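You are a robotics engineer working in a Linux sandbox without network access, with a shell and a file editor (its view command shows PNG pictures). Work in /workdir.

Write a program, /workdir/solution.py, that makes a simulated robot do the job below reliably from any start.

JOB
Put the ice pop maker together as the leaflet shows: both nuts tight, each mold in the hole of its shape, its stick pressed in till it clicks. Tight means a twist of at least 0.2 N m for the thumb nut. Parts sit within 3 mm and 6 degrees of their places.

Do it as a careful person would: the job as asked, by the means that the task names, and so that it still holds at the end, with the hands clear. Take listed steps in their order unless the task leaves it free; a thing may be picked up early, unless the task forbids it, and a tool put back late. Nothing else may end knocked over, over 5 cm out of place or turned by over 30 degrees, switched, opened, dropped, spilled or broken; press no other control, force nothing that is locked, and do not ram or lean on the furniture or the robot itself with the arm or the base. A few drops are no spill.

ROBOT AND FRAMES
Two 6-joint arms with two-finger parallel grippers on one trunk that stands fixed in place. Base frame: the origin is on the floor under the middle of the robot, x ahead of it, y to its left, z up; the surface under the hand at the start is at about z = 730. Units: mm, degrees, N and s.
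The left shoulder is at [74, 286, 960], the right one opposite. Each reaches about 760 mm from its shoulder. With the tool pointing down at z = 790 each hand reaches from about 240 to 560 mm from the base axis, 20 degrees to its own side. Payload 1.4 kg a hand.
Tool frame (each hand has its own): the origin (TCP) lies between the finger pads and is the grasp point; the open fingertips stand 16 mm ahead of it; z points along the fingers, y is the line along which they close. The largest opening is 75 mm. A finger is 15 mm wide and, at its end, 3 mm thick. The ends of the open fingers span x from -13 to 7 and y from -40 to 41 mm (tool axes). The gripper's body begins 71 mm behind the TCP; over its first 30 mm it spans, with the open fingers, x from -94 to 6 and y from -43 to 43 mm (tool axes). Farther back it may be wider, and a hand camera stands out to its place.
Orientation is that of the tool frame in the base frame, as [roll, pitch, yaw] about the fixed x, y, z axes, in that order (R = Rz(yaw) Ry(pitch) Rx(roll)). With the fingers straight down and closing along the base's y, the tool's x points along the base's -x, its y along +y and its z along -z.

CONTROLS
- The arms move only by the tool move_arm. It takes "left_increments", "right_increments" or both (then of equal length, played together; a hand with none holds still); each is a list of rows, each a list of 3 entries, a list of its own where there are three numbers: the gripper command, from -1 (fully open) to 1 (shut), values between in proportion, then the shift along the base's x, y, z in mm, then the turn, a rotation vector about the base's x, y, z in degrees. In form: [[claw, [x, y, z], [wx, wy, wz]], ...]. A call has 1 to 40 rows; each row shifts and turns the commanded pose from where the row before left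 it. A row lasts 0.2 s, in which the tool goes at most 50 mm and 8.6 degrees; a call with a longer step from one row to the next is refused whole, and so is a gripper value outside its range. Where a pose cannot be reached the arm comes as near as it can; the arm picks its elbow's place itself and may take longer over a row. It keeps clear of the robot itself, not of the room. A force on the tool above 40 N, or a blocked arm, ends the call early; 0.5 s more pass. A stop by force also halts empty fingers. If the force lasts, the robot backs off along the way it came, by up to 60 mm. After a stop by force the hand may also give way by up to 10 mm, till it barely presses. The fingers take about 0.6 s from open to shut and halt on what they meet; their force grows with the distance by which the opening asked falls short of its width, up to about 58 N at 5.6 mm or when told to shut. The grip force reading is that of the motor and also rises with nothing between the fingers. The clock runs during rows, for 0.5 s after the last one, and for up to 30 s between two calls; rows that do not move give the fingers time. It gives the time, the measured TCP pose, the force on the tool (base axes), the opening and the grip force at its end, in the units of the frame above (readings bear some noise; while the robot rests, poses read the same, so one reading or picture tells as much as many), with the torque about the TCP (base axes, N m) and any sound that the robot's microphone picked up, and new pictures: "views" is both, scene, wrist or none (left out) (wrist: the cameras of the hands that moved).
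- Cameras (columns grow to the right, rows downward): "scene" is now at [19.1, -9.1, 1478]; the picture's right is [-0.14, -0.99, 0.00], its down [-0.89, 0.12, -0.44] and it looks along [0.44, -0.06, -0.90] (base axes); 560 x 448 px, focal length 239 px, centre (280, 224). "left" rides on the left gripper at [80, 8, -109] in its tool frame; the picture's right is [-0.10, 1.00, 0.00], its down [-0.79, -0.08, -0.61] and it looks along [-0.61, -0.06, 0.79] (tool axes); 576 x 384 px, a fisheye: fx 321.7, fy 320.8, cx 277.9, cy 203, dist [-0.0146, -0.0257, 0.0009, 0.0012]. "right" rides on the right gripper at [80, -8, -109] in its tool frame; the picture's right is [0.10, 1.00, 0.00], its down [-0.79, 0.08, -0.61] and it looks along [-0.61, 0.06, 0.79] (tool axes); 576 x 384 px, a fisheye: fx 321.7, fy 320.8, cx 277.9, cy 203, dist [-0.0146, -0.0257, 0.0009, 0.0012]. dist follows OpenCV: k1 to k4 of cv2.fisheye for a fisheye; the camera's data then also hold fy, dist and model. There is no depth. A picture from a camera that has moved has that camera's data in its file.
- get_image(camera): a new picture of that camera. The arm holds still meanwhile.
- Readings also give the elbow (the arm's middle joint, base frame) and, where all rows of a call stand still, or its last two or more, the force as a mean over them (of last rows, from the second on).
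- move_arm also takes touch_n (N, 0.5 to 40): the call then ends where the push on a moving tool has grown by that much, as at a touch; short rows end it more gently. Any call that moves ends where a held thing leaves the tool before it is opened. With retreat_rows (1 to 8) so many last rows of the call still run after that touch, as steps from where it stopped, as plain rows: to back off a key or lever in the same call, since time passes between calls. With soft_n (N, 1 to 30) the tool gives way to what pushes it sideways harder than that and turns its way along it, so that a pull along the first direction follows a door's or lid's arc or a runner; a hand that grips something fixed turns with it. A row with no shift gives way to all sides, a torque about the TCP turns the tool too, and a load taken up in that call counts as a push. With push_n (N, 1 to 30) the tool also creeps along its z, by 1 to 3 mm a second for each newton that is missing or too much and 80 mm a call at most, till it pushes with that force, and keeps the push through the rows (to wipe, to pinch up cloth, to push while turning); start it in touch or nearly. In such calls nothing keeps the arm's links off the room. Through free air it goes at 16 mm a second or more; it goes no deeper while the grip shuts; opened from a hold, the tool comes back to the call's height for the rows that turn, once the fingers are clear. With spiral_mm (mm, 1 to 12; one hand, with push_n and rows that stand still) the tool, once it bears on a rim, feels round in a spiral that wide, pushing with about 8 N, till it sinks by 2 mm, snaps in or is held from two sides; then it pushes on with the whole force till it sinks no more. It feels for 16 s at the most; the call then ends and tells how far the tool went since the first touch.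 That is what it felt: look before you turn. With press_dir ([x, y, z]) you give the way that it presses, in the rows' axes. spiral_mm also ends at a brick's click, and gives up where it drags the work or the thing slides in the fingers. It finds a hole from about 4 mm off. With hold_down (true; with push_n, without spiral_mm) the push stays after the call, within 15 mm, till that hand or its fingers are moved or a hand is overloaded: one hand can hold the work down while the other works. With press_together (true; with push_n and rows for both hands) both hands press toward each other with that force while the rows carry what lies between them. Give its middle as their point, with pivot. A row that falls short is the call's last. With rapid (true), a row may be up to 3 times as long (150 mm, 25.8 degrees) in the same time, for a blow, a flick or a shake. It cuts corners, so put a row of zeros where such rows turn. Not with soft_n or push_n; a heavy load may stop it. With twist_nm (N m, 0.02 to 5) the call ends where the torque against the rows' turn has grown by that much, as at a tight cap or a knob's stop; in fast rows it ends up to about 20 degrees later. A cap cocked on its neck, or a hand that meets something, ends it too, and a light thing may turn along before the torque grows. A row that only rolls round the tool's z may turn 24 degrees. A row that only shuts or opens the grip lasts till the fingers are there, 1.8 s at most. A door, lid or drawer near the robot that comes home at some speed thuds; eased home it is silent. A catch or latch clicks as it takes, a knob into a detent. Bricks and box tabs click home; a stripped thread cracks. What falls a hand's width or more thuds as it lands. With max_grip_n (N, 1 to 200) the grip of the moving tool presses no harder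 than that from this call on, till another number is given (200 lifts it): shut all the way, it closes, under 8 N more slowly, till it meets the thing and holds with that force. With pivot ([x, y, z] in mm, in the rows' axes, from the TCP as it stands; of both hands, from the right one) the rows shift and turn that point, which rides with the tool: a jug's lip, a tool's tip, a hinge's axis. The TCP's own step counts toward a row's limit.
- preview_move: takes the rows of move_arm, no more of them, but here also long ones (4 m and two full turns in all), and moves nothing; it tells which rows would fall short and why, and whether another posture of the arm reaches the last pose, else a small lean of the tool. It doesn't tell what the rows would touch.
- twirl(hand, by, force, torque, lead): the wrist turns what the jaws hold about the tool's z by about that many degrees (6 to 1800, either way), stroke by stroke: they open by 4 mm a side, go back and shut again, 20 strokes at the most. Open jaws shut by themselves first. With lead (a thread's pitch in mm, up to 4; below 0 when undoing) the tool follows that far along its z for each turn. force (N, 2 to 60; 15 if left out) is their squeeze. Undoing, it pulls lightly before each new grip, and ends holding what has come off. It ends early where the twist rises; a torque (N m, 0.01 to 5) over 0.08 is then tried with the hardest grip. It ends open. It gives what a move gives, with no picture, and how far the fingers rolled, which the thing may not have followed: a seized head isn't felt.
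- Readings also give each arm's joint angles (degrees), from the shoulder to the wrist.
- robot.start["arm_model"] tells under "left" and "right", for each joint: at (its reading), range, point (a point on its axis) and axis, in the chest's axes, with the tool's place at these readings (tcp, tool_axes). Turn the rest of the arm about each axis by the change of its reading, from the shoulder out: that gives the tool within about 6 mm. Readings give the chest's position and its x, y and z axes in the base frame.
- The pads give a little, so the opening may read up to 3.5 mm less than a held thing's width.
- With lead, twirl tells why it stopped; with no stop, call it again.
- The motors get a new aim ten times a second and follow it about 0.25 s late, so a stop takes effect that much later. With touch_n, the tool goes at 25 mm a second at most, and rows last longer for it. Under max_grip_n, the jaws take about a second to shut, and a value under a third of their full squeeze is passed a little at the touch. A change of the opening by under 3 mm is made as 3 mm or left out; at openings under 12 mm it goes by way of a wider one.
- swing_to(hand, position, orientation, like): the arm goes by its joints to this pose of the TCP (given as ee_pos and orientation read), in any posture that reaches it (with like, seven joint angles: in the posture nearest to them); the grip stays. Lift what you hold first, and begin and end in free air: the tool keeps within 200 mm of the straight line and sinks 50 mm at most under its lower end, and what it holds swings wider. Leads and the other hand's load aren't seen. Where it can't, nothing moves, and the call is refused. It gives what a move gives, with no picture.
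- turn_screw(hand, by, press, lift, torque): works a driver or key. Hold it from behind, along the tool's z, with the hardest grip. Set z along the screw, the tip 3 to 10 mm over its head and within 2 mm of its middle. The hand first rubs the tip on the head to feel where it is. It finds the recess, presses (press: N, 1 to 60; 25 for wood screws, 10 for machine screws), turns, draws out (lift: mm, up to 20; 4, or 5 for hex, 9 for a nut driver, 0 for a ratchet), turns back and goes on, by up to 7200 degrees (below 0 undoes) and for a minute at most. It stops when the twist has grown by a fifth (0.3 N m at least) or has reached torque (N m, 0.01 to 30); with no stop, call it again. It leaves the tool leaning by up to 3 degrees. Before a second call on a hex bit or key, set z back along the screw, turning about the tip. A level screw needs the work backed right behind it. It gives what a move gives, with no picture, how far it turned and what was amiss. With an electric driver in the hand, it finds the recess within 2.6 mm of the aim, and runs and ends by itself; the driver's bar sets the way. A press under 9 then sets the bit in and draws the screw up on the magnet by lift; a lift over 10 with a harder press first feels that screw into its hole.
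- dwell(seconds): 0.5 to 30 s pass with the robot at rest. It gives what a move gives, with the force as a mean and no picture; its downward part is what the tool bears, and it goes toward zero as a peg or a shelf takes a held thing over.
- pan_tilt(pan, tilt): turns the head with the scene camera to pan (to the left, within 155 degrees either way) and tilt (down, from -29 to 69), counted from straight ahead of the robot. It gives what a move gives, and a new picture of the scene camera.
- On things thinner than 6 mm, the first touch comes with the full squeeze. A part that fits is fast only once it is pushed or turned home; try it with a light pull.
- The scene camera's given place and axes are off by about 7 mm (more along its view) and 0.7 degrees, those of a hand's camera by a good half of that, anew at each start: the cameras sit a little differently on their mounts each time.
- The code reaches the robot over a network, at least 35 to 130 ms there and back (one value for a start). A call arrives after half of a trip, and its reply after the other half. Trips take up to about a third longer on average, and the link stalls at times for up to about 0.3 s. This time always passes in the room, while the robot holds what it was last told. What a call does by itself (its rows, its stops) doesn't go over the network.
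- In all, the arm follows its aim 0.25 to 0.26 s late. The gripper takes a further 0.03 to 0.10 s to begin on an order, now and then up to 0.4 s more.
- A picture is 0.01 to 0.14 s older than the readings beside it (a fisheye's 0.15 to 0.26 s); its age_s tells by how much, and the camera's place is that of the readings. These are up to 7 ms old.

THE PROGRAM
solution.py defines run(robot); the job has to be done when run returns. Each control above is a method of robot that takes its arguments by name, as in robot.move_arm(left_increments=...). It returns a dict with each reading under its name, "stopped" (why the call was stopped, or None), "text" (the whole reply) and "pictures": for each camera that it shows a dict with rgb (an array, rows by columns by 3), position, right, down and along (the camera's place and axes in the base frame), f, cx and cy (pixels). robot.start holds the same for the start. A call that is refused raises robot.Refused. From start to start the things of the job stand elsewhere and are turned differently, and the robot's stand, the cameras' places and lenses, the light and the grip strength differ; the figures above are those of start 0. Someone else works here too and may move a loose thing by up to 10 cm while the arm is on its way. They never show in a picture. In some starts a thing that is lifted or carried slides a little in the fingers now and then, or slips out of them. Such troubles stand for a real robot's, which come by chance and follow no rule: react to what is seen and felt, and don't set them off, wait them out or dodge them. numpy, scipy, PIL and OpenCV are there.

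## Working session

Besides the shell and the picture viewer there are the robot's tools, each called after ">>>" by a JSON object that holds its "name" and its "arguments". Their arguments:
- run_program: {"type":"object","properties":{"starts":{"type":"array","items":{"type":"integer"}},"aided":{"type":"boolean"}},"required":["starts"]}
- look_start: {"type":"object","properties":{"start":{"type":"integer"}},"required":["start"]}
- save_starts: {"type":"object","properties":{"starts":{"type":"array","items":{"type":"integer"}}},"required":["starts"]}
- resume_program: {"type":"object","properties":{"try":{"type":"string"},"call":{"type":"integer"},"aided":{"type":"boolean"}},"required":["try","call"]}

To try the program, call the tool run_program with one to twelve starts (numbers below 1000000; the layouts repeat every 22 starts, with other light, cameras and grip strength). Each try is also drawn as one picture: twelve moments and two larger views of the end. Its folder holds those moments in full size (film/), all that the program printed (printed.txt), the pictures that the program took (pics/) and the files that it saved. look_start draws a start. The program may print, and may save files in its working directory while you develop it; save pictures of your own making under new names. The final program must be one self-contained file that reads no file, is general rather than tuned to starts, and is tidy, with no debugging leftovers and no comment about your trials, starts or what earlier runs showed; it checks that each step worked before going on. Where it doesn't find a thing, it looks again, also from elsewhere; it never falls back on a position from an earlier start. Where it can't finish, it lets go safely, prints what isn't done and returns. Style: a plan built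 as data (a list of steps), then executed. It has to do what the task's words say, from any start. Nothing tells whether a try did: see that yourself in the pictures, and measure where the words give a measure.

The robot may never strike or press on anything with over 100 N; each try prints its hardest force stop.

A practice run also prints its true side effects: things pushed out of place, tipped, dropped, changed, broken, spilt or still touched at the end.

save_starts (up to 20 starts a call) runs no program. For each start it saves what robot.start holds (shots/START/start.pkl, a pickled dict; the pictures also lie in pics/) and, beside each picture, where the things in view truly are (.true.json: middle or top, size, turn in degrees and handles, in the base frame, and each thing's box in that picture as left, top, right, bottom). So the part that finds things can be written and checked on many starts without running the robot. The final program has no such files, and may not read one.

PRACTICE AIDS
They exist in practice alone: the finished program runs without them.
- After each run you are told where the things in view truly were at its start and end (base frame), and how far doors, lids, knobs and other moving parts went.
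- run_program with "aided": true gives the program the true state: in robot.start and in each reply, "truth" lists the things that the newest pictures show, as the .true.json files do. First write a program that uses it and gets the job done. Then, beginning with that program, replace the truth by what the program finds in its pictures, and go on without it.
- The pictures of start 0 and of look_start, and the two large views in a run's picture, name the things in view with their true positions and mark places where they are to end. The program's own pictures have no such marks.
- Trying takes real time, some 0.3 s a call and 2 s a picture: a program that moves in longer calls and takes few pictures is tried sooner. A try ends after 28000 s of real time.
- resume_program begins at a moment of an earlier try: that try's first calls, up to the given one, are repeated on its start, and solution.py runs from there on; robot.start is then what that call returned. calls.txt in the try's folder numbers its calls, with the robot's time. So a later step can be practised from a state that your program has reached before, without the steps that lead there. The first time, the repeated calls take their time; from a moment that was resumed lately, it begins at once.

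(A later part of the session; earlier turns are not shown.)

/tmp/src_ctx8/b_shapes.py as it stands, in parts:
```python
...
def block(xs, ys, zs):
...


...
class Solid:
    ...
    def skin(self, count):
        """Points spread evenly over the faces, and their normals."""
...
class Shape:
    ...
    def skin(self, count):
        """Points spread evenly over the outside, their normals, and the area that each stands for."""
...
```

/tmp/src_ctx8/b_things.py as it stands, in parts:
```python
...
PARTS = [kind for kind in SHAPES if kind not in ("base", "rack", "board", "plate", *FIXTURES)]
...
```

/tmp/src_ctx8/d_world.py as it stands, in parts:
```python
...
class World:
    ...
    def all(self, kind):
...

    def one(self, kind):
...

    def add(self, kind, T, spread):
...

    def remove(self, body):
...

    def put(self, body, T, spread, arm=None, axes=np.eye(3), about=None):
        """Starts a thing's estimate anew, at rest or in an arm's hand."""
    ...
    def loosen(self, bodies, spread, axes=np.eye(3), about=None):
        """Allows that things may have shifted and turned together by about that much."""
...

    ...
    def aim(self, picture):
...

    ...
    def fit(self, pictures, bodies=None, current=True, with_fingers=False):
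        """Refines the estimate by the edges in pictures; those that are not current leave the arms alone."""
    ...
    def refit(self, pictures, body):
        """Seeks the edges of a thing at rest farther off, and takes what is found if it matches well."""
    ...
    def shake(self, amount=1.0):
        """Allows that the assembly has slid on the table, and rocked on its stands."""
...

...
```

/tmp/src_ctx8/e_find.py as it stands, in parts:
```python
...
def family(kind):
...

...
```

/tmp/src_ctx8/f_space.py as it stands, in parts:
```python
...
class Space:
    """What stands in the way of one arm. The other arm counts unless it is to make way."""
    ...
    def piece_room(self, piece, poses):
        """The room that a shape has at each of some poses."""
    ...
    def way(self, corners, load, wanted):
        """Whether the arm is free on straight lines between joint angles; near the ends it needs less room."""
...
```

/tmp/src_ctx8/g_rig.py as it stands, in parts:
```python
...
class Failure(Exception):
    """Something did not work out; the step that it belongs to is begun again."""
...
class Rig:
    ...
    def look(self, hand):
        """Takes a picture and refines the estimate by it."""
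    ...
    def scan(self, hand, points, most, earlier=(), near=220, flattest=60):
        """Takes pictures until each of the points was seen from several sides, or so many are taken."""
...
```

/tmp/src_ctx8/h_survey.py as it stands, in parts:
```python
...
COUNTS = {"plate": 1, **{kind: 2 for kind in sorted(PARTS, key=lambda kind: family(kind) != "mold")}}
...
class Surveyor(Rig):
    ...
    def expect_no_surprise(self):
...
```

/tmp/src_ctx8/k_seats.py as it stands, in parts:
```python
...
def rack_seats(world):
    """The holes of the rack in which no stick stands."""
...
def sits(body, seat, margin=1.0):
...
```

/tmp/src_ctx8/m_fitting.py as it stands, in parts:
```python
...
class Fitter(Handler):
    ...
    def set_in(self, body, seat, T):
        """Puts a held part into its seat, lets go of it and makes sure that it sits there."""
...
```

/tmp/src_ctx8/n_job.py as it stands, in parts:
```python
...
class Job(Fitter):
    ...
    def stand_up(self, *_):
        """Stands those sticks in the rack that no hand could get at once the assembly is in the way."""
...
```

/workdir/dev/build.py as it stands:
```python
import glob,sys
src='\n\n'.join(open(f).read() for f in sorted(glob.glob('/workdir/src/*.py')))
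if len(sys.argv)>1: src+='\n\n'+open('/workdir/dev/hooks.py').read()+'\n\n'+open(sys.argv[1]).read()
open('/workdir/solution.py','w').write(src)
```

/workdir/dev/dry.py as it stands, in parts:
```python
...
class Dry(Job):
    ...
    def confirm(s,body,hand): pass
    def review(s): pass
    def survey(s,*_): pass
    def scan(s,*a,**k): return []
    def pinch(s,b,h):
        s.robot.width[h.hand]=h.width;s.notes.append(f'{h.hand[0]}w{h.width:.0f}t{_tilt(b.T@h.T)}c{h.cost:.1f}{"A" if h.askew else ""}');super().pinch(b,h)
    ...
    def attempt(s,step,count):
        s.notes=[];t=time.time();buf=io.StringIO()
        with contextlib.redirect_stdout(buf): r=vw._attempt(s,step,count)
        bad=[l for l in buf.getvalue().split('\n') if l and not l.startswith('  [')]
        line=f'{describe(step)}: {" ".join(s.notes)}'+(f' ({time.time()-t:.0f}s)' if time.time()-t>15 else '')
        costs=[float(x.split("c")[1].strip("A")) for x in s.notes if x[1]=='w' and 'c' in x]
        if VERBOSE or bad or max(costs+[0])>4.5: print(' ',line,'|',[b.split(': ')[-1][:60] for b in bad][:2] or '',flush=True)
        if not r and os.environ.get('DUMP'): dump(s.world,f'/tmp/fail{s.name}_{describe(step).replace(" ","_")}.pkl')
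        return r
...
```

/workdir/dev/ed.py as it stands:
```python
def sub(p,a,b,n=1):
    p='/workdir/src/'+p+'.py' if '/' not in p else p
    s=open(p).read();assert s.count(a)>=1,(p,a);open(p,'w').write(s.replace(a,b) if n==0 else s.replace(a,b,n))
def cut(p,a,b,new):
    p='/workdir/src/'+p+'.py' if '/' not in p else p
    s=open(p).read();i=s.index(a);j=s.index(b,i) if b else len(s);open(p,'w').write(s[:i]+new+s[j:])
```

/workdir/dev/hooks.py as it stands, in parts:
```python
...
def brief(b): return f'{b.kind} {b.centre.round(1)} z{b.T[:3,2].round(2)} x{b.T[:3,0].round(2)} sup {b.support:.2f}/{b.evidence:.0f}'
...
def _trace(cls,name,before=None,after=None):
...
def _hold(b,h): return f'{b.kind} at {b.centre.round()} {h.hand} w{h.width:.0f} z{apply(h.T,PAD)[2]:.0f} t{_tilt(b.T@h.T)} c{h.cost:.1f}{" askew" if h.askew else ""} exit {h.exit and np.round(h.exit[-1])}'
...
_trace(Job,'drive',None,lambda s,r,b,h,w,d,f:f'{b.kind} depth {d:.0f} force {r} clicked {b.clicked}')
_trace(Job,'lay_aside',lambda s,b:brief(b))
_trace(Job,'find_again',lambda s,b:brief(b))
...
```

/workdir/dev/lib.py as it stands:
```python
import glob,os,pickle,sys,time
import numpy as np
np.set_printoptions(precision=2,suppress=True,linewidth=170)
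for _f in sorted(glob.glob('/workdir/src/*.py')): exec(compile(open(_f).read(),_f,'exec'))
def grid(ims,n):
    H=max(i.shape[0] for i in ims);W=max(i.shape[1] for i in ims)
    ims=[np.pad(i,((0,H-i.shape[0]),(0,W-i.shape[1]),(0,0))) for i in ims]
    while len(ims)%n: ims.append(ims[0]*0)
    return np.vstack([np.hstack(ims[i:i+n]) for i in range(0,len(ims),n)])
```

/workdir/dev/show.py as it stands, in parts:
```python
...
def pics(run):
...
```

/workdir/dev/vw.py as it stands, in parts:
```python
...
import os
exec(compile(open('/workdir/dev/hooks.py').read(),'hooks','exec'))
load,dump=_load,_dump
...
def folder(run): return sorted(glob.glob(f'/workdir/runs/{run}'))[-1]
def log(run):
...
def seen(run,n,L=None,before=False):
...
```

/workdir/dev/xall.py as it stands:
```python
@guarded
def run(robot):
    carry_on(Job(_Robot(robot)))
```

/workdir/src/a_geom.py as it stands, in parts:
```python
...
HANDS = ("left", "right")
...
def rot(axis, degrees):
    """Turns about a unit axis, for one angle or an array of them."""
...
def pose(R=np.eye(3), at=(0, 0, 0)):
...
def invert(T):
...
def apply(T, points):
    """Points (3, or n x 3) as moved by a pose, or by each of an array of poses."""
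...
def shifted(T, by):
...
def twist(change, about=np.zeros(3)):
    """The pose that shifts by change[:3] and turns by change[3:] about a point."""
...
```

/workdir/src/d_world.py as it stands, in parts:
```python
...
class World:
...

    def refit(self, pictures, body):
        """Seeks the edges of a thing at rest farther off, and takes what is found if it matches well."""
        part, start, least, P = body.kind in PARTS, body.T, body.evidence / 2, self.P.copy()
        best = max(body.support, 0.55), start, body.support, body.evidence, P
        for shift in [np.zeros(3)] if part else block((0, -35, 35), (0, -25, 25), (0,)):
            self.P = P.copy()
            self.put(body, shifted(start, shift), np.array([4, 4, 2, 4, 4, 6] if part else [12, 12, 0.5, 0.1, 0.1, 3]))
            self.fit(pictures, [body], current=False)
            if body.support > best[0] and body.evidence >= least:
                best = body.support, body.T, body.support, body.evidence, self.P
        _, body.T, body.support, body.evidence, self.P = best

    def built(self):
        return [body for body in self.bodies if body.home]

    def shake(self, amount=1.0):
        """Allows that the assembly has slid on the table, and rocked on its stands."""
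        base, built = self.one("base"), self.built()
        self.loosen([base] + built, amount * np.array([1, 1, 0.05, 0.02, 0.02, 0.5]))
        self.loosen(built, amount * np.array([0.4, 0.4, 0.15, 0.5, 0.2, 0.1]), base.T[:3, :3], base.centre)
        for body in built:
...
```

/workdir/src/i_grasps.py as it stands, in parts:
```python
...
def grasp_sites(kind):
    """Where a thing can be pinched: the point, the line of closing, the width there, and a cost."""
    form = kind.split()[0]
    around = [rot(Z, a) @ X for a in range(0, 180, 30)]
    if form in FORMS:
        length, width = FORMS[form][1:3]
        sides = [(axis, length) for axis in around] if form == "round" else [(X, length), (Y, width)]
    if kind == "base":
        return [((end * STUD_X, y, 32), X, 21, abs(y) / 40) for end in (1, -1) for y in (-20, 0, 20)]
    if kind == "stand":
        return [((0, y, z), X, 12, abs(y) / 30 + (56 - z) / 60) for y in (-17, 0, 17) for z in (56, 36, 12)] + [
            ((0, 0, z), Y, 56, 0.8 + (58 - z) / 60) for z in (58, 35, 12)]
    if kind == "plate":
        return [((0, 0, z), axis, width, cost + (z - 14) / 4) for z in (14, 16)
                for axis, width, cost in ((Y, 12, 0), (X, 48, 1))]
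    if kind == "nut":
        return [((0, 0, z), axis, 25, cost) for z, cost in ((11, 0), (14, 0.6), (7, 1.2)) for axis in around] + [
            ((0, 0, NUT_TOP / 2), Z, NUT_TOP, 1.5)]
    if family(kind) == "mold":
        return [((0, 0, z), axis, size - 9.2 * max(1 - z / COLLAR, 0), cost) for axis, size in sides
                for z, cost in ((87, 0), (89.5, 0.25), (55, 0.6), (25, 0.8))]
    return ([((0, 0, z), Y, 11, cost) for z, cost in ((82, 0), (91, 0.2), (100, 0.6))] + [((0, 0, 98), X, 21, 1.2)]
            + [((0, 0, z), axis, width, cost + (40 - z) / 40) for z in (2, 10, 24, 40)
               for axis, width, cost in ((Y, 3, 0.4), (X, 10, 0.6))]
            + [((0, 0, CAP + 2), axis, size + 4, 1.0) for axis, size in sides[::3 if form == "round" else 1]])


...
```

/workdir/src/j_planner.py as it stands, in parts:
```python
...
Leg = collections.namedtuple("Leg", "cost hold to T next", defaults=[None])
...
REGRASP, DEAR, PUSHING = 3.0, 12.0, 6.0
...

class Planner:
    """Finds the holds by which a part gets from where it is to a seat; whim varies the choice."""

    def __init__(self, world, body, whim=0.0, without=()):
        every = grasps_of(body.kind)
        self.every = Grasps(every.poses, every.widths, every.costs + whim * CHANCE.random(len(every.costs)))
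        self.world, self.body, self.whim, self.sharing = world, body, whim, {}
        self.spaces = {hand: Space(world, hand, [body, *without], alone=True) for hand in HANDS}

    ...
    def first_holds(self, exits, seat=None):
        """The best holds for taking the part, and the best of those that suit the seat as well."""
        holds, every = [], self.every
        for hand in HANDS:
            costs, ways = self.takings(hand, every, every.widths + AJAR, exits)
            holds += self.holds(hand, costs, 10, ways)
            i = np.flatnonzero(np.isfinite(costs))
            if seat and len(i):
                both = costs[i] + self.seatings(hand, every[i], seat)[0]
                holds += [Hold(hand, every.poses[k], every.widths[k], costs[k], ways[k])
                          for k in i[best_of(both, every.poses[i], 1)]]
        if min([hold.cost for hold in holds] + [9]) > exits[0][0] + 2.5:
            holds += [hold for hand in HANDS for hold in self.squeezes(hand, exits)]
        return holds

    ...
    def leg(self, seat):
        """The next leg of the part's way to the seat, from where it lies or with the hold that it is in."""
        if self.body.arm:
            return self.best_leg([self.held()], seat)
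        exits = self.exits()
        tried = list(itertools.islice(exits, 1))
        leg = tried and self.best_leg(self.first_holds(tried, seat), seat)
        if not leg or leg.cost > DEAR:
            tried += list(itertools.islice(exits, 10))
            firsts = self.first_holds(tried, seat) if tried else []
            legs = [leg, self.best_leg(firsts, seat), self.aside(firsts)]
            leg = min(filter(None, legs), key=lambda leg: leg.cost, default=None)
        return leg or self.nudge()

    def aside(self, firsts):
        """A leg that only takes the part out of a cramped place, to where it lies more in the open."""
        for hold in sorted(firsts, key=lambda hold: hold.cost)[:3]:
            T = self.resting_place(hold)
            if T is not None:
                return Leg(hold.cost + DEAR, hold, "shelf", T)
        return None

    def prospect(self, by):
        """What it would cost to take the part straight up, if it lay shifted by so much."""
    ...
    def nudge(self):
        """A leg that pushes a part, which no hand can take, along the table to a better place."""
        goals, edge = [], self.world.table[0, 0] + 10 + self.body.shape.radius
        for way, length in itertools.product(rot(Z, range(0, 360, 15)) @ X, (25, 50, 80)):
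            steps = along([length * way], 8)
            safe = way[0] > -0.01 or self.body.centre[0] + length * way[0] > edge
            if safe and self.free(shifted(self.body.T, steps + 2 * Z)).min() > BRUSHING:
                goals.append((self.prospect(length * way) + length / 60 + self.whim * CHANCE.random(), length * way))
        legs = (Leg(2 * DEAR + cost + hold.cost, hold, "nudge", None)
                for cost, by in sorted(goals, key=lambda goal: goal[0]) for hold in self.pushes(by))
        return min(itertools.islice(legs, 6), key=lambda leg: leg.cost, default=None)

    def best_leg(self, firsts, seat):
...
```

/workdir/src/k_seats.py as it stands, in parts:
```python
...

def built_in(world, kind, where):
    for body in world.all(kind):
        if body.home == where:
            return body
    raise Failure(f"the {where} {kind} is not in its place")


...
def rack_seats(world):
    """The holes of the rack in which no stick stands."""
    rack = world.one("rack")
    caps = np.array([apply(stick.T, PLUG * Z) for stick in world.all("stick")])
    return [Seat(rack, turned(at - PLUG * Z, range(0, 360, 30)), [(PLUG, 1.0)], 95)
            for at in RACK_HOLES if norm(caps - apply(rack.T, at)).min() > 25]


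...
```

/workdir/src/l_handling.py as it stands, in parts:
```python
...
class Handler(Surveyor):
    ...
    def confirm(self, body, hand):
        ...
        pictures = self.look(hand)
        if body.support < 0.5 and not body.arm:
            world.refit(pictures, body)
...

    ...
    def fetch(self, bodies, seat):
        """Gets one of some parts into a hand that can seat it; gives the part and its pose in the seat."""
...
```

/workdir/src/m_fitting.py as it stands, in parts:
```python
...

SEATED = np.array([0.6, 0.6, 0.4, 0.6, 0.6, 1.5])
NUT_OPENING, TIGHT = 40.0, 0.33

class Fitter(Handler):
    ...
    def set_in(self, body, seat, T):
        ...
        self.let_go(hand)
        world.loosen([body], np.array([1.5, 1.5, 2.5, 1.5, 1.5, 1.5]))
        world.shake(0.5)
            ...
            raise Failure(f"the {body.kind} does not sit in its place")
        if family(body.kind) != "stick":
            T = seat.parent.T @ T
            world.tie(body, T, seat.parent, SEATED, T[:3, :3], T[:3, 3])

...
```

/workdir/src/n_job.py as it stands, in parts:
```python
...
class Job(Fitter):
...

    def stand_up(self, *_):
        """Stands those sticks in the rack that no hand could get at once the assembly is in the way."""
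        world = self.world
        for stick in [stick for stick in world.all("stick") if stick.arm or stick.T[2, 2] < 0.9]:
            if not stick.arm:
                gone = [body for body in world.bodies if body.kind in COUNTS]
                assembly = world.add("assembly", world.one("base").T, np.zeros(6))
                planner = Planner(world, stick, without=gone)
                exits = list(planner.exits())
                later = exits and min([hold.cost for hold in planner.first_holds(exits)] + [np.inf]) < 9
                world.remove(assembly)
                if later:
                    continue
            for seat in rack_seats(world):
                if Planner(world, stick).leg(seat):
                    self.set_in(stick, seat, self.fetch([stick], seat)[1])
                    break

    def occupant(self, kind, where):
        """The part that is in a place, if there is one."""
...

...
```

View /workdir/v/a.png

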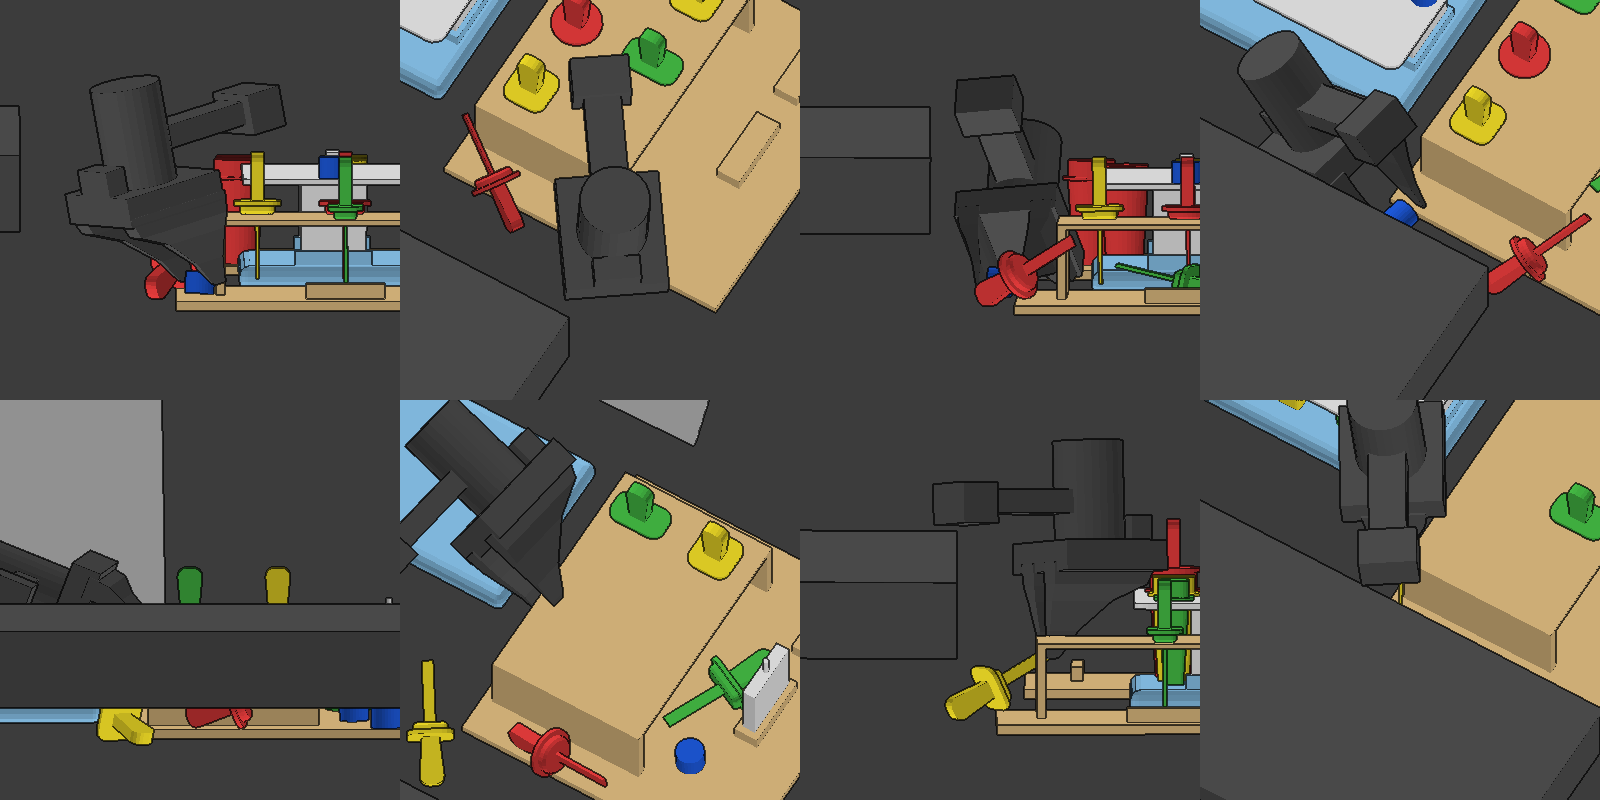

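```bash
cd /workdir/dev; export OMP_NUM_THREADS=1 OPENBLAS_NUM_THREADS=1; python3 - <<'E'
from ed import *
cut('j_planner','        exits = self.exits()\n        tried','    def aside','''        exits = self.exits()
        tried = list(itertools.islice(exits, 1))
        leg = self.best_leg(self.first_holds(tried, seat), seat)
        if not leg or leg.hold.cost > 7:
            firsts = self.first_holds(tried + list(itertools.islice(exits, 10)), seat)
            leg = cheapest(leg, self.best_leg(firsts, seat)) or self.aside(firsts)
        if not leg or leg.hold.cost > 9:
            leg = cheapest(leg, self.nudge())
        return leg

    def least_cost(self):
        """What it costs to take the part at all."""
        exits, costs = self.exits(), [np.inf]
        for count in (1, 10):
            if min(costs) > 6:
                costs += [hold.cost for hold in self.first_holds(list(itertools.islice(exits, count)))]
        return min(costs)

''')
sub('j_planner','''        holds, every = [], self.every
        for hand in HANDS:
            costs, ways''','''        holds, every = [], self.every
        if not exits:
            return holds
        for hand in HANDS:
            costs, ways''')
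sub('j_planner','''class Planner:''','''def cheapest(*legs):
    return min(filter(None, legs), key=lambda leg: leg.cost, default=None)


class Planner:''')
sub('j_planner','Leg(2 * DEAR + cost + hold.cost','Leg(DEAR - 2 + cost + hold.cost')
sub('j_planner','return min(itertools.islice(legs, 6), key=lambda leg: leg.cost, default=None)','return cheapest(*itertools.islice(legs, 6))')
cut('n_job','    def stand_up','    def occupant','''    def stand_up(self, *_):
        """Stands those sticks in the rack that would be hard to get at once the assembly is in the way."""
        world = self.world
        for stick in [stick for stick in world.all("stick") if stick.arm or stick.T[2, 2] < 0.9]:
            if not stick.arm:
                gone = [body for body in world.bodies if body.kind in COUNTS]
                assembly = world.add("assembly", world.one("base").T, np.zeros(6))
                later = Planner(world, stick, without=gone).least_cost()
                world.remove(assembly)
                if later < 6 + 2 * self.whim or later < Planner(world, stick).least_cost() + 1.5:
                    continue
            for seat in rack_seats(world)[:3]:
                if Planner(world, stick, self.whim).leg(seat):
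                    self.set_in(stick, seat, self.fetch([stick], seat)[1])
                    break

''')
sub('k_seats','"""The holes of the rack in which no stick stands."""','"""The holes of the rack in which no stick stands, the nearest first."""')
cut('m_fitting','        world.loosen([body], np.array([1.5, 1.5, 2.5','        if family(body.kind) != "stick":\n            T =','''        world.loosen([body], SETTLING)
        world.shake(0.5)
        self.look(hand)
        margin = 2 if seat.parent.kind == "rack" else 1
        if not sits(body, seat, margin):
            world.loosen([body], 2 * SETTLING)
            self.scan(hand, apply(body.T, body.shape.skin(120)[0]), 2, near=170, flattest=75)
        self.expect_no_surprise()
        if not sits(body, seat, margin):
            raise Failure(f"the {body.kind} does not sit in its place")
''')
sub('m_fitting','SEATED = np.array([0.6, 0.6, 0.4, 0.6, 0.6, 1.5])\n','SEATED, SETTLING = np.array([0.6, 0.6, 0.4, 0.6, 0.6, 1.5]), np.array([1.5, 1.5, 2.5, 1.5, 1.5, 1.5])\n')
cut('d_world','    def refit(self','    def built','''    def refit(self, pictures, body):
        """Seeks the edges of a thing at rest farther off, and takes what is found if it matches better."""
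        part, start, least, P = body.kind in PARTS, body.T, body.evidence / 2, self.P.copy()
        best = max(body.support + 0.05, 0.55), start, body.support, body.evidence, P
        trials = [start] if part else list(shifted(start, block((0, -35, 35), (0, -25, 25), (0,))))
        if body.kind == "nut":  # Its outline is much the same from all sides.
            leans = np.vstack([rot(Z, range(0, 360, step)) @ rot(Y, lean) for lean, step in ((0, 360), (26, 60), (90, 45))])
            leans = np.where(leans[:, 2:, 2:].transpose(0, 2, 1) * 0 + (leans[:, :, 2] @ start[:3, 2] < -0.3)[:, None, None],
                             leans * (1, -1, -1), leans)
            trials += list(pose(leans, body.centre - leans @ body.shape.centre))
        for T in trials:
            self.P = P.copy()
            self.put(body, T, np.array([4, 4, 2, 4, 4, 6] if part else [12, 12, 0.5, 0.1, 0.1, 3]))
            self.fit(pictures, [body], current=False)
            if body.support > best[0] and body.evidence >= least:
                best = body.support, body.T, body.support, body.evidence, self.P
        _, body.T, body.support, body.evidence, self.P = best
        body.bore *= max(start[:3, 2] @ body.T[:3, 2], 0)

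''')
sub('d_world','''            leans = np.where(leans[:, 2:, 2:].transpose(0, 2, 1) * 0 + (leans[:, :, 2] @ start[:3, 2] < -0.3)[:, None, None],
                             leans * (1, -1, -1), leans)
''','''            leans[leans[:, :, 2] @ start[:3, 2] < -0.5] *= (1, -1, -1)
''')
sub('h_survey','''        if kind == "nut":
            self.world.turn_up''','''        if kind == "nut":
            self.world.refit(pictures, body)
            self.world.turn_up''')
sub('l_handling','if body.support < 0.5 and not body.arm:','if body.support < (0.65 if body.kind == "nut" else 0.5) and not body.arm and not body.home:')
E
cat > t66.py <<'E'
from vw import *
for run,n in (('028_start5',26),('026_start19',None),('026_start17',None),('021_start21',None)):
    L=log(run);ns=[k for k in L if k and L[k]['pictures'] and k<(n or 40)]
    f=sorted(glob.glob(folder(run)+'/w/job*.pkl'),key=lambda f:int(f.split('job')[-1][:-4]))[1 if len(glob.glob(folder(run)+'/w/job*.pkl'))>1 else 0];w=load(f).world;last=int(f.split('job')[-1][:-4]);pics=[]
    for k in ns:
        if k<=last and 'right' in L[k]['pictures']:
            p=seen(run,k,L)[1][0];w.aim(p);pics.append(p)
    for b in w.all('nut'):
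        w.fit(pics,[b],current=False);a=brief(b);t=time.time();w.refit(pics,b);print(run,a,'->',brief(b),'%.1fs'%(time.time()-t))
E
python3 t66.py; python3 t65.py
```

```text
028_start5 nut [ 234.7 -308.   744.6] z[-0.4   0.02  0.92] x[-0.4  -0.9  -0.16] sup 0.82/101 -> nut [ 234.7 -308.   744.6] z[-0.4   0.02  0.92] x[-0.4  -0.9  -0.16] sup 0.82/101 0.4s
028_start5 nut [ 238.1 -368.8  745.5] z[-0.3   0.95  0.09] x[0.94 0.29 0.16] sup 0.62/101 -> nut [ 238.3 -368.9  745.9] z[-0.49 -0.02  0.87] x[-0.87 -0.08 -0.49] sup 0.80/102 0.3s
026_start19 nut [ 420.6 -407.6  748.5] z[ 0.02 -0.02  1.  ] x[-1.    0.1   0.02] sup 0.84/130 -> nut [ 420.6 -407.6  748.5] z[ 0.02 -0.02  1.  ] x[-1.    0.1   0.02] sup 0.84/130 0.5s
026_start19 nut [ 332.7 -241.2  744. ] z[-0.07 -0.01  1.  ] x[0.99 0.11 0.07] sup 0.65/109 -> nut [ 333.4 -241.6  744.5] z[-0.42  0.02  0.91] x[-0.91  0.02 -0.42] sup 0.78/96 0.4s
026_start17 nut [ 186.1 -392.5  745.3] z[-0.36 -0.07  0.93] x[-0.25  0.97 -0.02] sup 0.72/125 -> nut [ 186.1 -392.5  745.3] z[-0.36 -0.07  0.93] x[-0.25  0.97 -0.02] sup 0.72/125 0.4s
026_start17 nut [ 255.8 -415.6  748.2] z[-0.03 -0.04  1.  ] x[-0.56  0.83  0.02] sup 0.84/144 -> nut [ 255.8 -415.6  748.2] z[-0.03 -0.04  1.  ] x[-0.56  0.83  0.02] sup 0.84/144 0.4s
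021_start21 nut [ 276.6 -503.7  747.3] z[-0.01 -0.05  1.  ] x[-1.   -0.   -0.01] sup 0.87/125 -> nut [ 276.6 -503.7  747.3] z[-0.01 -0.05  1.  ] x[-1.   -0.   -0.01] sup 0.87/125 0.3s
021_start21 nut [ 222.7 -309.   745.5] z[-0.98  0.19  0.  ] x[-0.06 -0.28 -0.96] sup 0.77/75 -> nut [ 222.7 -309.   745.5] z[-0.98  0.19  0.  ] x[-0.06 -0.28 -0.96] sup 0.77/75 0.4s
/tmp/fail6_screw_left_nut.pkl 31s (np.float64(12.3), 'nudge', 'nut at [ 315. -371.  748.] right w6 z13 t20 c1.5 exit [ -0. -30.   0.]')
/tmp/fail21_screw_left_nut.pkl 15s (np.float64(9.3), 'over', 'nut at [ 223. -309.  746.] right w18 z9 t2 c3.6 askew exit [ 0.  0. 25.]')
worlds/14.pkl 31s (np.float64(18.0), 'over', 'round stick at [ 434. -189.  764.] left w3 z2 t29 c14.8 askew exit [ 7. 98. 59.]')
/tmp/fail17_plug_near_square_stick.pkl 33s (np.float64(10.4), 'over', 'square stick at [ 199. -208.  762.] right w3 z2 t3 c7.0 askew exit [21. 42. 59.]')
```

```bash
cd /workdir/dev; export OMP_NUM_THREADS=1 OPENBLAS_NUM_THREADS=1; cat > synth.py <<'E'
# synth.py a b: worlds/a..b-1.pkl, with the loose parts of the known layouts mixed and shifted
from vw import *
W=[load(f'worlds/{n}.pkl') for n in range(22)]
def loose(b): return b.kind=='nut' or 'stick' in b.kind and b.T[2,2]<.95
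pool=collections.defaultdict(list)
for w in W:
    for b in w.bodies:
        if loose(b): pool[b.kind].append(invert(w.one('rack').T)@b.T)
for n in range(int(sys.argv[1]),int(sys.argv[2])):
    g=np.random.default_rng(n);w=load(f'worlds/{g.integers(22)}.pkl');r=w.one('rack').T
    bs=[b for b in w.bodies if loose(b)]
    for b in bs: b.T=shifted(b.T,-900*Z)
    for b in bs:
        sp=Space(w,'left',[b],alone=True);sp.floor-=5
        for _ in range(500):
            T=r@pool[b.kind][g.integers(len(pool[b.kind]))];c=apply(T,b.shape.centre)
            T=twist(np.r_[g.uniform(-8,8),g.uniform(-15,15),0,0,0,g.uniform(-20,20)],c)@T
            if sp.piece_room(b.shape,shifted(T,1.2*Z)[None])[0]>-.3: b.T=T;break
    dump(w,f'worlds/{n}.pkl')
E
python3 synth.py 100 160; python3 - <<'E'
from ed import *
sub('/workdir/dev/dry.py','    def review(s): pass\n','''    def review(s):
        for b in s.world.bodies: b.doubted=False
    def nudge(s,b,h): s.notes.append(f'N{h.hand[0]}c{h.cost:.1f}');super().nudge(b,h)
''')
sub('/workdir/dev/dry.py',"max(costs+[0])>4.5","max(costs+[0])>6")
sub('/workdir/dev/hooks.py',"_trace(Job,'lay_aside'","_trace(Job,'nudge',lambda s,b,h:_hold(b,h))\n_trace(Job,'lay_aside'")
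E
cd /workdir; python3 dev/build.py dev/xall.py; cd dev; (A=4 DUMP=1 nohup nice python3 dry.py $(seq 100 129) > /tmp/dry_b.txt 2>&1 &); A=4 timeout 500 python3 dry.py 6 14
```

```text
layout 6
  screw left nut: Nrc0.6 (30s) | ['the nut had to be pushed into the open']
  LEFT [] cpu 119 sim 831
layout 14
  stand up sticks: lw10t65c14.7A over rw11t71c0.1 >rack t15 (126s) | 
  LEFT [] cpu 218 sim 878
```

>>> {"name": "run_program", "arguments": {"starts": [6,14,16,17,21], "aided": true}}

```text
start 6: the program ran to its end; ended at 2559 s after 1224 calls; force stops 0; side effects: none; picture: runs/029_start6/film.png
truly, at the start (base frame, mm): freezer base middle [469.0, -59.0, 747.0], turned -90.0 degrees; end stand middle [440.0, -450.0, 782.0], turned -90.0 degrees; end stand middle [535.0, -450.0, 782.0], turned -90.0 degrees; mold plate middle [440.0, 310.0, 761.0], turned 0.0 degrees; round mold middle [350.0, 200.0, 782.0], turned 0.0 degrees; round mold middle [313.0, 128.0, 782.0], turned -172.0 degrees; square mold middle [440.0, 200.0, 782.0], turned 0.0 degrees; square mold middle [440.0, 138.0, 782.0], turned 0.0 degrees; flat mold middle [530.0, 200.0, 782.0], turned 0.0 degrees; flat mold middle [530.0, 138.0, 782.0], turned 0.0 degrees; thumb nut middle [360.0, -480.0, 747.0], turned -23.0 degrees; thumb nut middle [316.0, -377.0, 747.0], turned -85.0 degrees; round pop stick middle [440.0, -280.0, 800.0], turned -90.0 degrees; round pop stick middle [299.0, -279.0, 762.0], turned -121.0 degrees; square pop stick middle [515.0, -355.0, 800.0], turned -90.0 degrees; square pop stick middle [365.0, -280.0, 800.0], turned -90.0 degrees
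truly, at the end (base frame, mm): freezer base middle [450.0, -22.0, 747.0], turned -92.0 degrees; end stand middle [454.0, 96.0, 794.0], turned -92.0 degrees; end stand middle [447.0, -140.0, 794.0], turned -92.0 degrees; mold plate middle [450.0, -22.0, 831.0], turned -91.0 degrees; round mold middle [409.0, 45.0, 797.0], turned -33.0 degrees; round mold middle [493.0, -89.0, 797.0], turned 178.0 degrees; square mold middle [408.0, -20.0, 797.0], turned -91.0 degrees; square mold middle [493.0, -23.0, 797.0], turned -1.0 degrees; flat mold middle [494.0, 43.0, 797.0], turned -91.0 degrees; flat mold middle [406.0, -86.0, 797.0], turned 89.0 degrees; thumb nut middle [447.0, -140.0, 834.0], turned -175.0 degrees; thumb nut middle [454.0, 96.0, 834.0], turned 12.0 degrees; round pop stick middle [493.0, -89.0, 834.0], turned 90.0 degrees; round pop stick middle [409.0, 45.0, 834.0], turned -90.0 degrees; square pop stick middle [408.0, -20.0, 834.0], turned -92.0 degrees; square pop stick middle [493.0, -23.0, 834.0], turned -91.0 degrees
left [] fails 6 t 2559.0

start 14: the program ran to its end; ended at 2679 s after 1298 calls; force stops 0; side effects: pop stick flat on the floor; picture: runs/029_start14/film.png
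truly, at the start (base frame, mm): freezer base middle [490.0, 35.0, 747.0], turned -90.0 degrees; end stand middle [440.0, -350.0, 782.0], turned -90.0 degrees; end stand middle [535.0, -350.0, 782.0], turned -90.0 degrees; mold plate middle [440.0, 410.0, 761.0], turned 0.0 degrees; round mold middle [350.0, 300.0, 782.0], turned 0.0 degrees; round mold middle [350.0, 238.0, 782.0], turned 0.0 degrees; square mold middle [440.0, 300.0, 782.0], turned 0.0 degrees; square mold middle [440.0, 238.0, 782.0], turned 0.0 degrees; flat mold middle [530.0, 300.0, 782.0], turned 0.0 degrees; flat mold middle [530.0, 238.0, 782.0], turned 0.0 degrees; thumb nut middle [365.0, -320.0, 747.0], turned -90.0 degrees; thumb nut middle [297.0, -347.0, 747.0], turned 44.0 degrees; round pop stick middle [299.0, -229.0, 762.0], turned 80.0 degrees; round pop stick middle [436.0, -185.0, 762.0], turned -70.0 degrees; square pop stick middle [515.0, -255.0, 800.0], turned -90.0 degrees; square pop stick middle [276.0, -115.0, 753.0], turned 123.0 degrees
truly, at the end (base frame, mm): freezer base middle [448.0, 30.0, 747.0], turned -89.0 degrees; mold plate middle [448.0, 31.0, 831.0], turned -89.0 degrees; round mold middle [404.0, 96.0, 797.0], turned -29.0 degrees; round mold middle [492.0, -34.0, 797.0], turned -105.0 degrees; square mold middle [491.0, 31.0, 797.0], turned 0.0 degrees; square mold middle [406.0, 30.0, 797.0], turned 1.0 degrees; flat mold middle [490.0, 98.0, 797.0], turned -89.0 degrees; flat mold middle [406.0, -36.0, 797.0], turned -89.0 degrees; thumb nut middle [447.0, 149.0, 834.0], turned -2.0 degrees; thumb nut middle [450.0, -88.0, 834.0], turned -124.0 degrees; round pop stick middle [404.0, 96.0, 834.0], turned -89.0 degrees; round pop stick middle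 [492.0, -34.0, 834.0], turned -89.0 degrees; square pop stick middle [491.0, 31.0, 834.0], turned -88.0 degrees; square pop stick middle [406.0, 30.0, 834.0], turned -91.0 degrees; flat pop stick middle [490.0, 98.0, 834.0], turned -90.0 degrees; flat pop stick middle [386.0, 397.0, 17.0], turned -94.0 degrees
left ['plug near flat stick', 'inspect'] fails 11 t 2679.3

start 16: the program ran to its end; ended at 3706 s after 1510 calls; force stops 0; side effects: filter cartridge tipped; pop stand on the floor; pop plate on the floor; pop mold round on the floor; pop stick round on the floor; pop mold round on the floor; picture: runs/029_start16/film.png
truly, at the start (base frame, mm): freezer base middle [540.0, -165.0, 747.0], turned -90.0 degrees; end stand middle [490.0, -550.0, 782.0], turned -90.0 degrees; end stand middle [585.0, -550.0, 782.0], turned -90.0 degrees; mold plate middle [490.0, 210.0, 761.0], turned 0.0 degrees; round mold middle [400.0, 100.0, 782.0], turned 0.0 degrees; round mold middle [400.0, 38.0, 782.0], turned 0.0 degrees; square mold middle [490.0, 100.0, 782.0], turned 0.0 degrees; square mold middle [490.0, 38.0, 782.0], turned 0.0 degrees; flat mold middle [580.0, 100.0, 782.0], turned 0.0 degrees; flat mold middle [580.0, 38.0, 782.0], turned 0.0 degrees; thumb nut middle [360.0, -550.0, 747.0], turned 152.0 degrees; thumb nut middle [419.0, -582.0, 747.0], turned 50.0 degrees; round pop stick middle [490.0, -380.0, 800.0], turned -90.0 degrees; round pop stick middle [415.0, -455.0, 800.0], turned -90.0 degrees; square pop stick middle [561.0, -499.0, 760.0], turned -39.0 degrees; square pop stick middle [358.0, -388.0, 760.0], turned -113.0 degrees
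truly, at the end (base frame, mm): freezer base middle [346.0, -72.0, 747.0], turned -98.0 degrees; end stand middle [474.0, -108.0, 78.0], turned -117.0 degrees; mold plate middle [556.0, -15.0, 74.0], turned -118.0 degrees; round mold middle [463.0, 375.0, 21.0], turned -142.0 degrees; round mold middle [482.0, -44.0, 45.0], turned -137.0 degrees; flat mold middle [507.0, 120.0, 14.0], turned 8.0 degrees; round pop stick middle [427.0, 384.0, 25.0], turned -102.0 degrees; square pop stick middle [429.0, 33.0, 773.0], turned 89.0 degrees; flat pop stick middle [501.0, 157.0, 18.0], turned -174.0 degrees
 T[..., :3, 3]
           ~~~~~~~~~~~~~~~^~~~~~~~
ValueError: matmul: Input operand 1 has a mismatch in its core dimension 0, with gufunc signature (n?,k),(k,m?)->(n?,m?) (size 0 is different from 3)

start 17: the program ran to its end; ended at 2064 s after 1015 calls; force stops 0; side effects: none; picture: runs/029_start17/film.png
truly, at the start (base frame, mm): freezer base middle [390.0, -15.0, 747.0], turned -90.0 degrees; end stand middle [340.0, -400.0, 782.0], turned -90.0 degrees; end stand middle [435.0, -400.0, 782.0], turned -90.0 degrees; mold plate middle [340.0, 360.0, 761.0], turned 0.0 degrees; round mold middle [250.0, 250.0, 782.0], turned 0.0 degrees; round mold middle [206.0, 182.0, 782.0], turned 32.0 degrees; square mold middle [340.0, 250.0, 782.0], turned 0.0 degrees; square mold middle [340.0, 188.0, 782.0], turned 0.0 degrees; flat mold middle [430.0, 250.0, 782.0], turned 0.0 degrees; flat mold middle [430.0, 188.0, 782.0], turned 0.0 degrees; thumb nut middle [186.0, -394.0, 744.0], turned 47.0 degrees; thumb nut middle [256.0, -417.0, 747.0], turned -141.0 degrees; round pop stick middle [340.0, -230.0, 800.0], turned -90.0 degrees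; round pop stick middle [205.0, -284.0, 762.0], turned 77.0 degrees; square pop stick middle [409.0, -348.0, 760.0], turned -35.0 degrees; square pop stick middle [199.0, -210.0, 761.0], turned -151.0 degrees
truly, at the end (base frame, mm): freezer base middle [390.0, -14.0, 747.0], turned -90.0 degrees; end stand middle [390.0, -132.0, 794.0], turned -91.0 degrees; mold plate middle [390.0, -15.0, 831.0], turned -90.0 degrees; round mold middle [434.0, -81.0, 797.0], turned -19.0 degrees; round mold middle [347.0, 52.0, 797.0], turned 176.0 degrees; square mold middle [347.0, -15.0, 797.0], turned -89.0 degrees; square mold middle [434.0, -15.0, 797.0], turned 0.0 degrees; flat mold middle [348.0, -81.0, 797.0], turned -90.0 degrees; flat mold middle [433.0, 52.0, 797.0], turned 90.0 degrees; thumb nut middle [391.0, 104.0, 834.0], turned 42.0 degrees; thumb nut middle [390.0, -132.0, 834.0], turned 98.0 degrees; round pop stick middle [434.0, -81.0, 834.0], turned -91.0 degrees; round pop stick middle [347.0, 52.0, 834.0], turned -90.0 degrees; square pop stick middle [347.0, -15.0, 834.0], turned -90.0 degrees; square pop stick middle [434.0, -15.0, 834.0], turned -90.0 degrees; flat pop stick middle [348.0, -80.0, 834.0], turned -90.0 degrees
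left [] fails 5 t 2063.5

start 21: the program ran to its end; ended at 2188 s after 1083 calls; force stops 0; side effects: none; picture: runs/029_start21/film.png
truly, at the start (base frame, mm): freezer base middle [440.0, -115.0, 747.0], turned -90.0 degrees; end stand middle [379.0, -502.0, 782.0], turned -91.0 degrees; end stand middle [474.0, -504.0, 782.0], turned -91.0 degrees; mold plate middle [390.0, 260.0, 761.0], turned 0.0 degrees; round mold middle [300.0, 150.0, 782.0], turned 0.0 degrees; round mold middle [328.0, 68.0, 782.0], turned -13.0 degrees; square mold middle [390.0, 150.0, 782.0], turned 0.0 degrees; square mold middle [390.0, 88.0, 782.0], turned 0.0 degrees; flat mold middle [480.0, 150.0, 782.0], turned 0.0 degrees; flat mold middle [480.0, 88.0, 782.0], turned 0.0 degrees; thumb nut middle [222.0, -304.0, 743.0], turned -99.0 degrees; thumb nut middle [276.0, -500.0, 747.0], turned 83.0 degrees; round pop stick middle [381.0, -332.0, 800.0], turned -91.0 degrees; round pop stick middle [244.0, -427.0, 762.0], turned 145.0 degrees; square pop stick middle [455.0, -409.0, 800.0], turned -91.0 degrees; square pop stick middle [306.0, -331.0, 800.0], turned -91.0 degrees
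truly, at the end (base frame, mm): freezer base middle [409.0, -86.0, 747.0], turned -91.0 degrees; end stand middle [406.0, -203.0, 794.0], turned -91.0 degrees; mold plate middle [409.0, -86.0, 831.0], turned -91.0 degrees; round mold middle [368.0, -20.0, 797.0], turned 27.0 degrees; round mold middle [450.0, -152.0, 797.0], turned -61.0 degrees; square mold middle [366.0, -85.0, 797.0], turned -1.0 degrees; square mold middle [452.0, -87.0, 797.0], turned -92.0 degrees; flat mold middle [453.0, -21.0, 797.0], turned -91.0 degrees; flat mold middle [365.0, -151.0, 797.0], turned -91.0 degrees; thumb nut middle [411.0, 32.0, 834.0], turned 88.0 degrees; thumb nut middle [406.0, -203.0, 834.0], turned -80.0 degrees; round pop stick middle [450.0, -152.0, 834.0], turned 91.0 degrees; round pop stick middle [368.0, -20.0, 834.0], turned -89.0 degrees; square pop stick middle [366.0, -85.0, 834.0], turned 89.0 degrees; square pop stick middle [452.0, -87.0, 834.0], turned -91.0 degrees; flat pop stick middle [453.0, -20.0, 834.0], turned -91.0 degrees
left [] fails 11 t 2188.3
```

```bash
cd /workdir; ls runs | tail -12; wc -l src/*.py; cat /tmp/dry_b.txt | cut -c1-200 | tail -50
```

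```text
026_start20
027_start0
028_start1
028_start18
028_start2
028_start3
028_start5
029_start14
029_start16
029_start17
029_start21
029_start6
   156 src/a_geom.py
   147 src/b_shapes.py
   101 src/b_things.py
   174 src/c_camera.py
   437 src/d_world.py
   184 src/e_find.py
   125 src/f_space.py
   201 src/g_rig.py
   157 src/h_survey.py
   117 src/i_grasps.py
   334 src/j_planner.py
    79 src/k_seats.py
   205 src/l_handling.py
   236 src/m_fitting.py
   194 src/n_job.py
     8 src/o_run.py
  2855 total
  LEFT [] cpu 77 sim 799
layout 111
  LEFT [] cpu 124 sim 770
layout 112
  screw left nut: rw25t28c9.4A shelf lw25t0c0.7 sweep58 (31s) | 
  LEFT [] cpu 148 sim 838
layout 113
  stand up sticks: Nrc4.6 (48s) | ['the round stick had to be pushed into the open']
  plug near round stick: Nrc1.6 | ['the round stick had to be pushed into the open']
  plug near round stick: Nrc1.3 | ['the round stick had to be pushed into the open']
  plug near round stick:  (21s) | ['no way is found to bring the round stick to its place']
  plug near round stick:  (21s) | ['no way is found to bring the round stick to its place']
  LEFT ['plug near round stick', 'inspect'] cpu 202 sim 769
layout 114
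  LEFT [] cpu 127 sim 847
layout 115
  LEFT [] cpu 93 sim 804
layout 116
  plug near flat stick: rw21t38c6.2A >flat t60 Prt20 (24s) | 
  LEFT [] cpu 161 sim 820
layout 117
  LEFT [] cpu 92 sim 822
layout 118
  LEFT [] cpu 123 sim 874
layout 119
  LEFT [] cpu 95 sim 789
layout 120
  LEFT [] cpu 176 sim 791
layout 121
  LEFT [] cpu 176 sim 873
layout 122
  screw left nut:  (43s) | ['no way is found to bring the nut to its place']
  screw left nut:  (43s) | ['no way is found to bring the nut to its place']
  screw left nut: Nrc9.8 (43s) | ['the nut had to be pushed into the open']
  screw left nut: rw25t1c13.5A shelf lw25t0c0.7 sweep58 (58s) | 
  LEFT [] cpu 334 sim 840
layout 123
  LEFT [] cpu 170 sim 863
layout 124
  LEFT [] cpu 169 sim 873
layout 125
  LEFT [] cpu 91 sim 781
layout 126
  LEFT [] cpu 121 sim 803
layout 127
  LEFT [] cpu 88 sim 842
layout 128
  LEFT [] cpu 89 sim 804
layout 129
  LEFT [] cpu 91 sim 777
```

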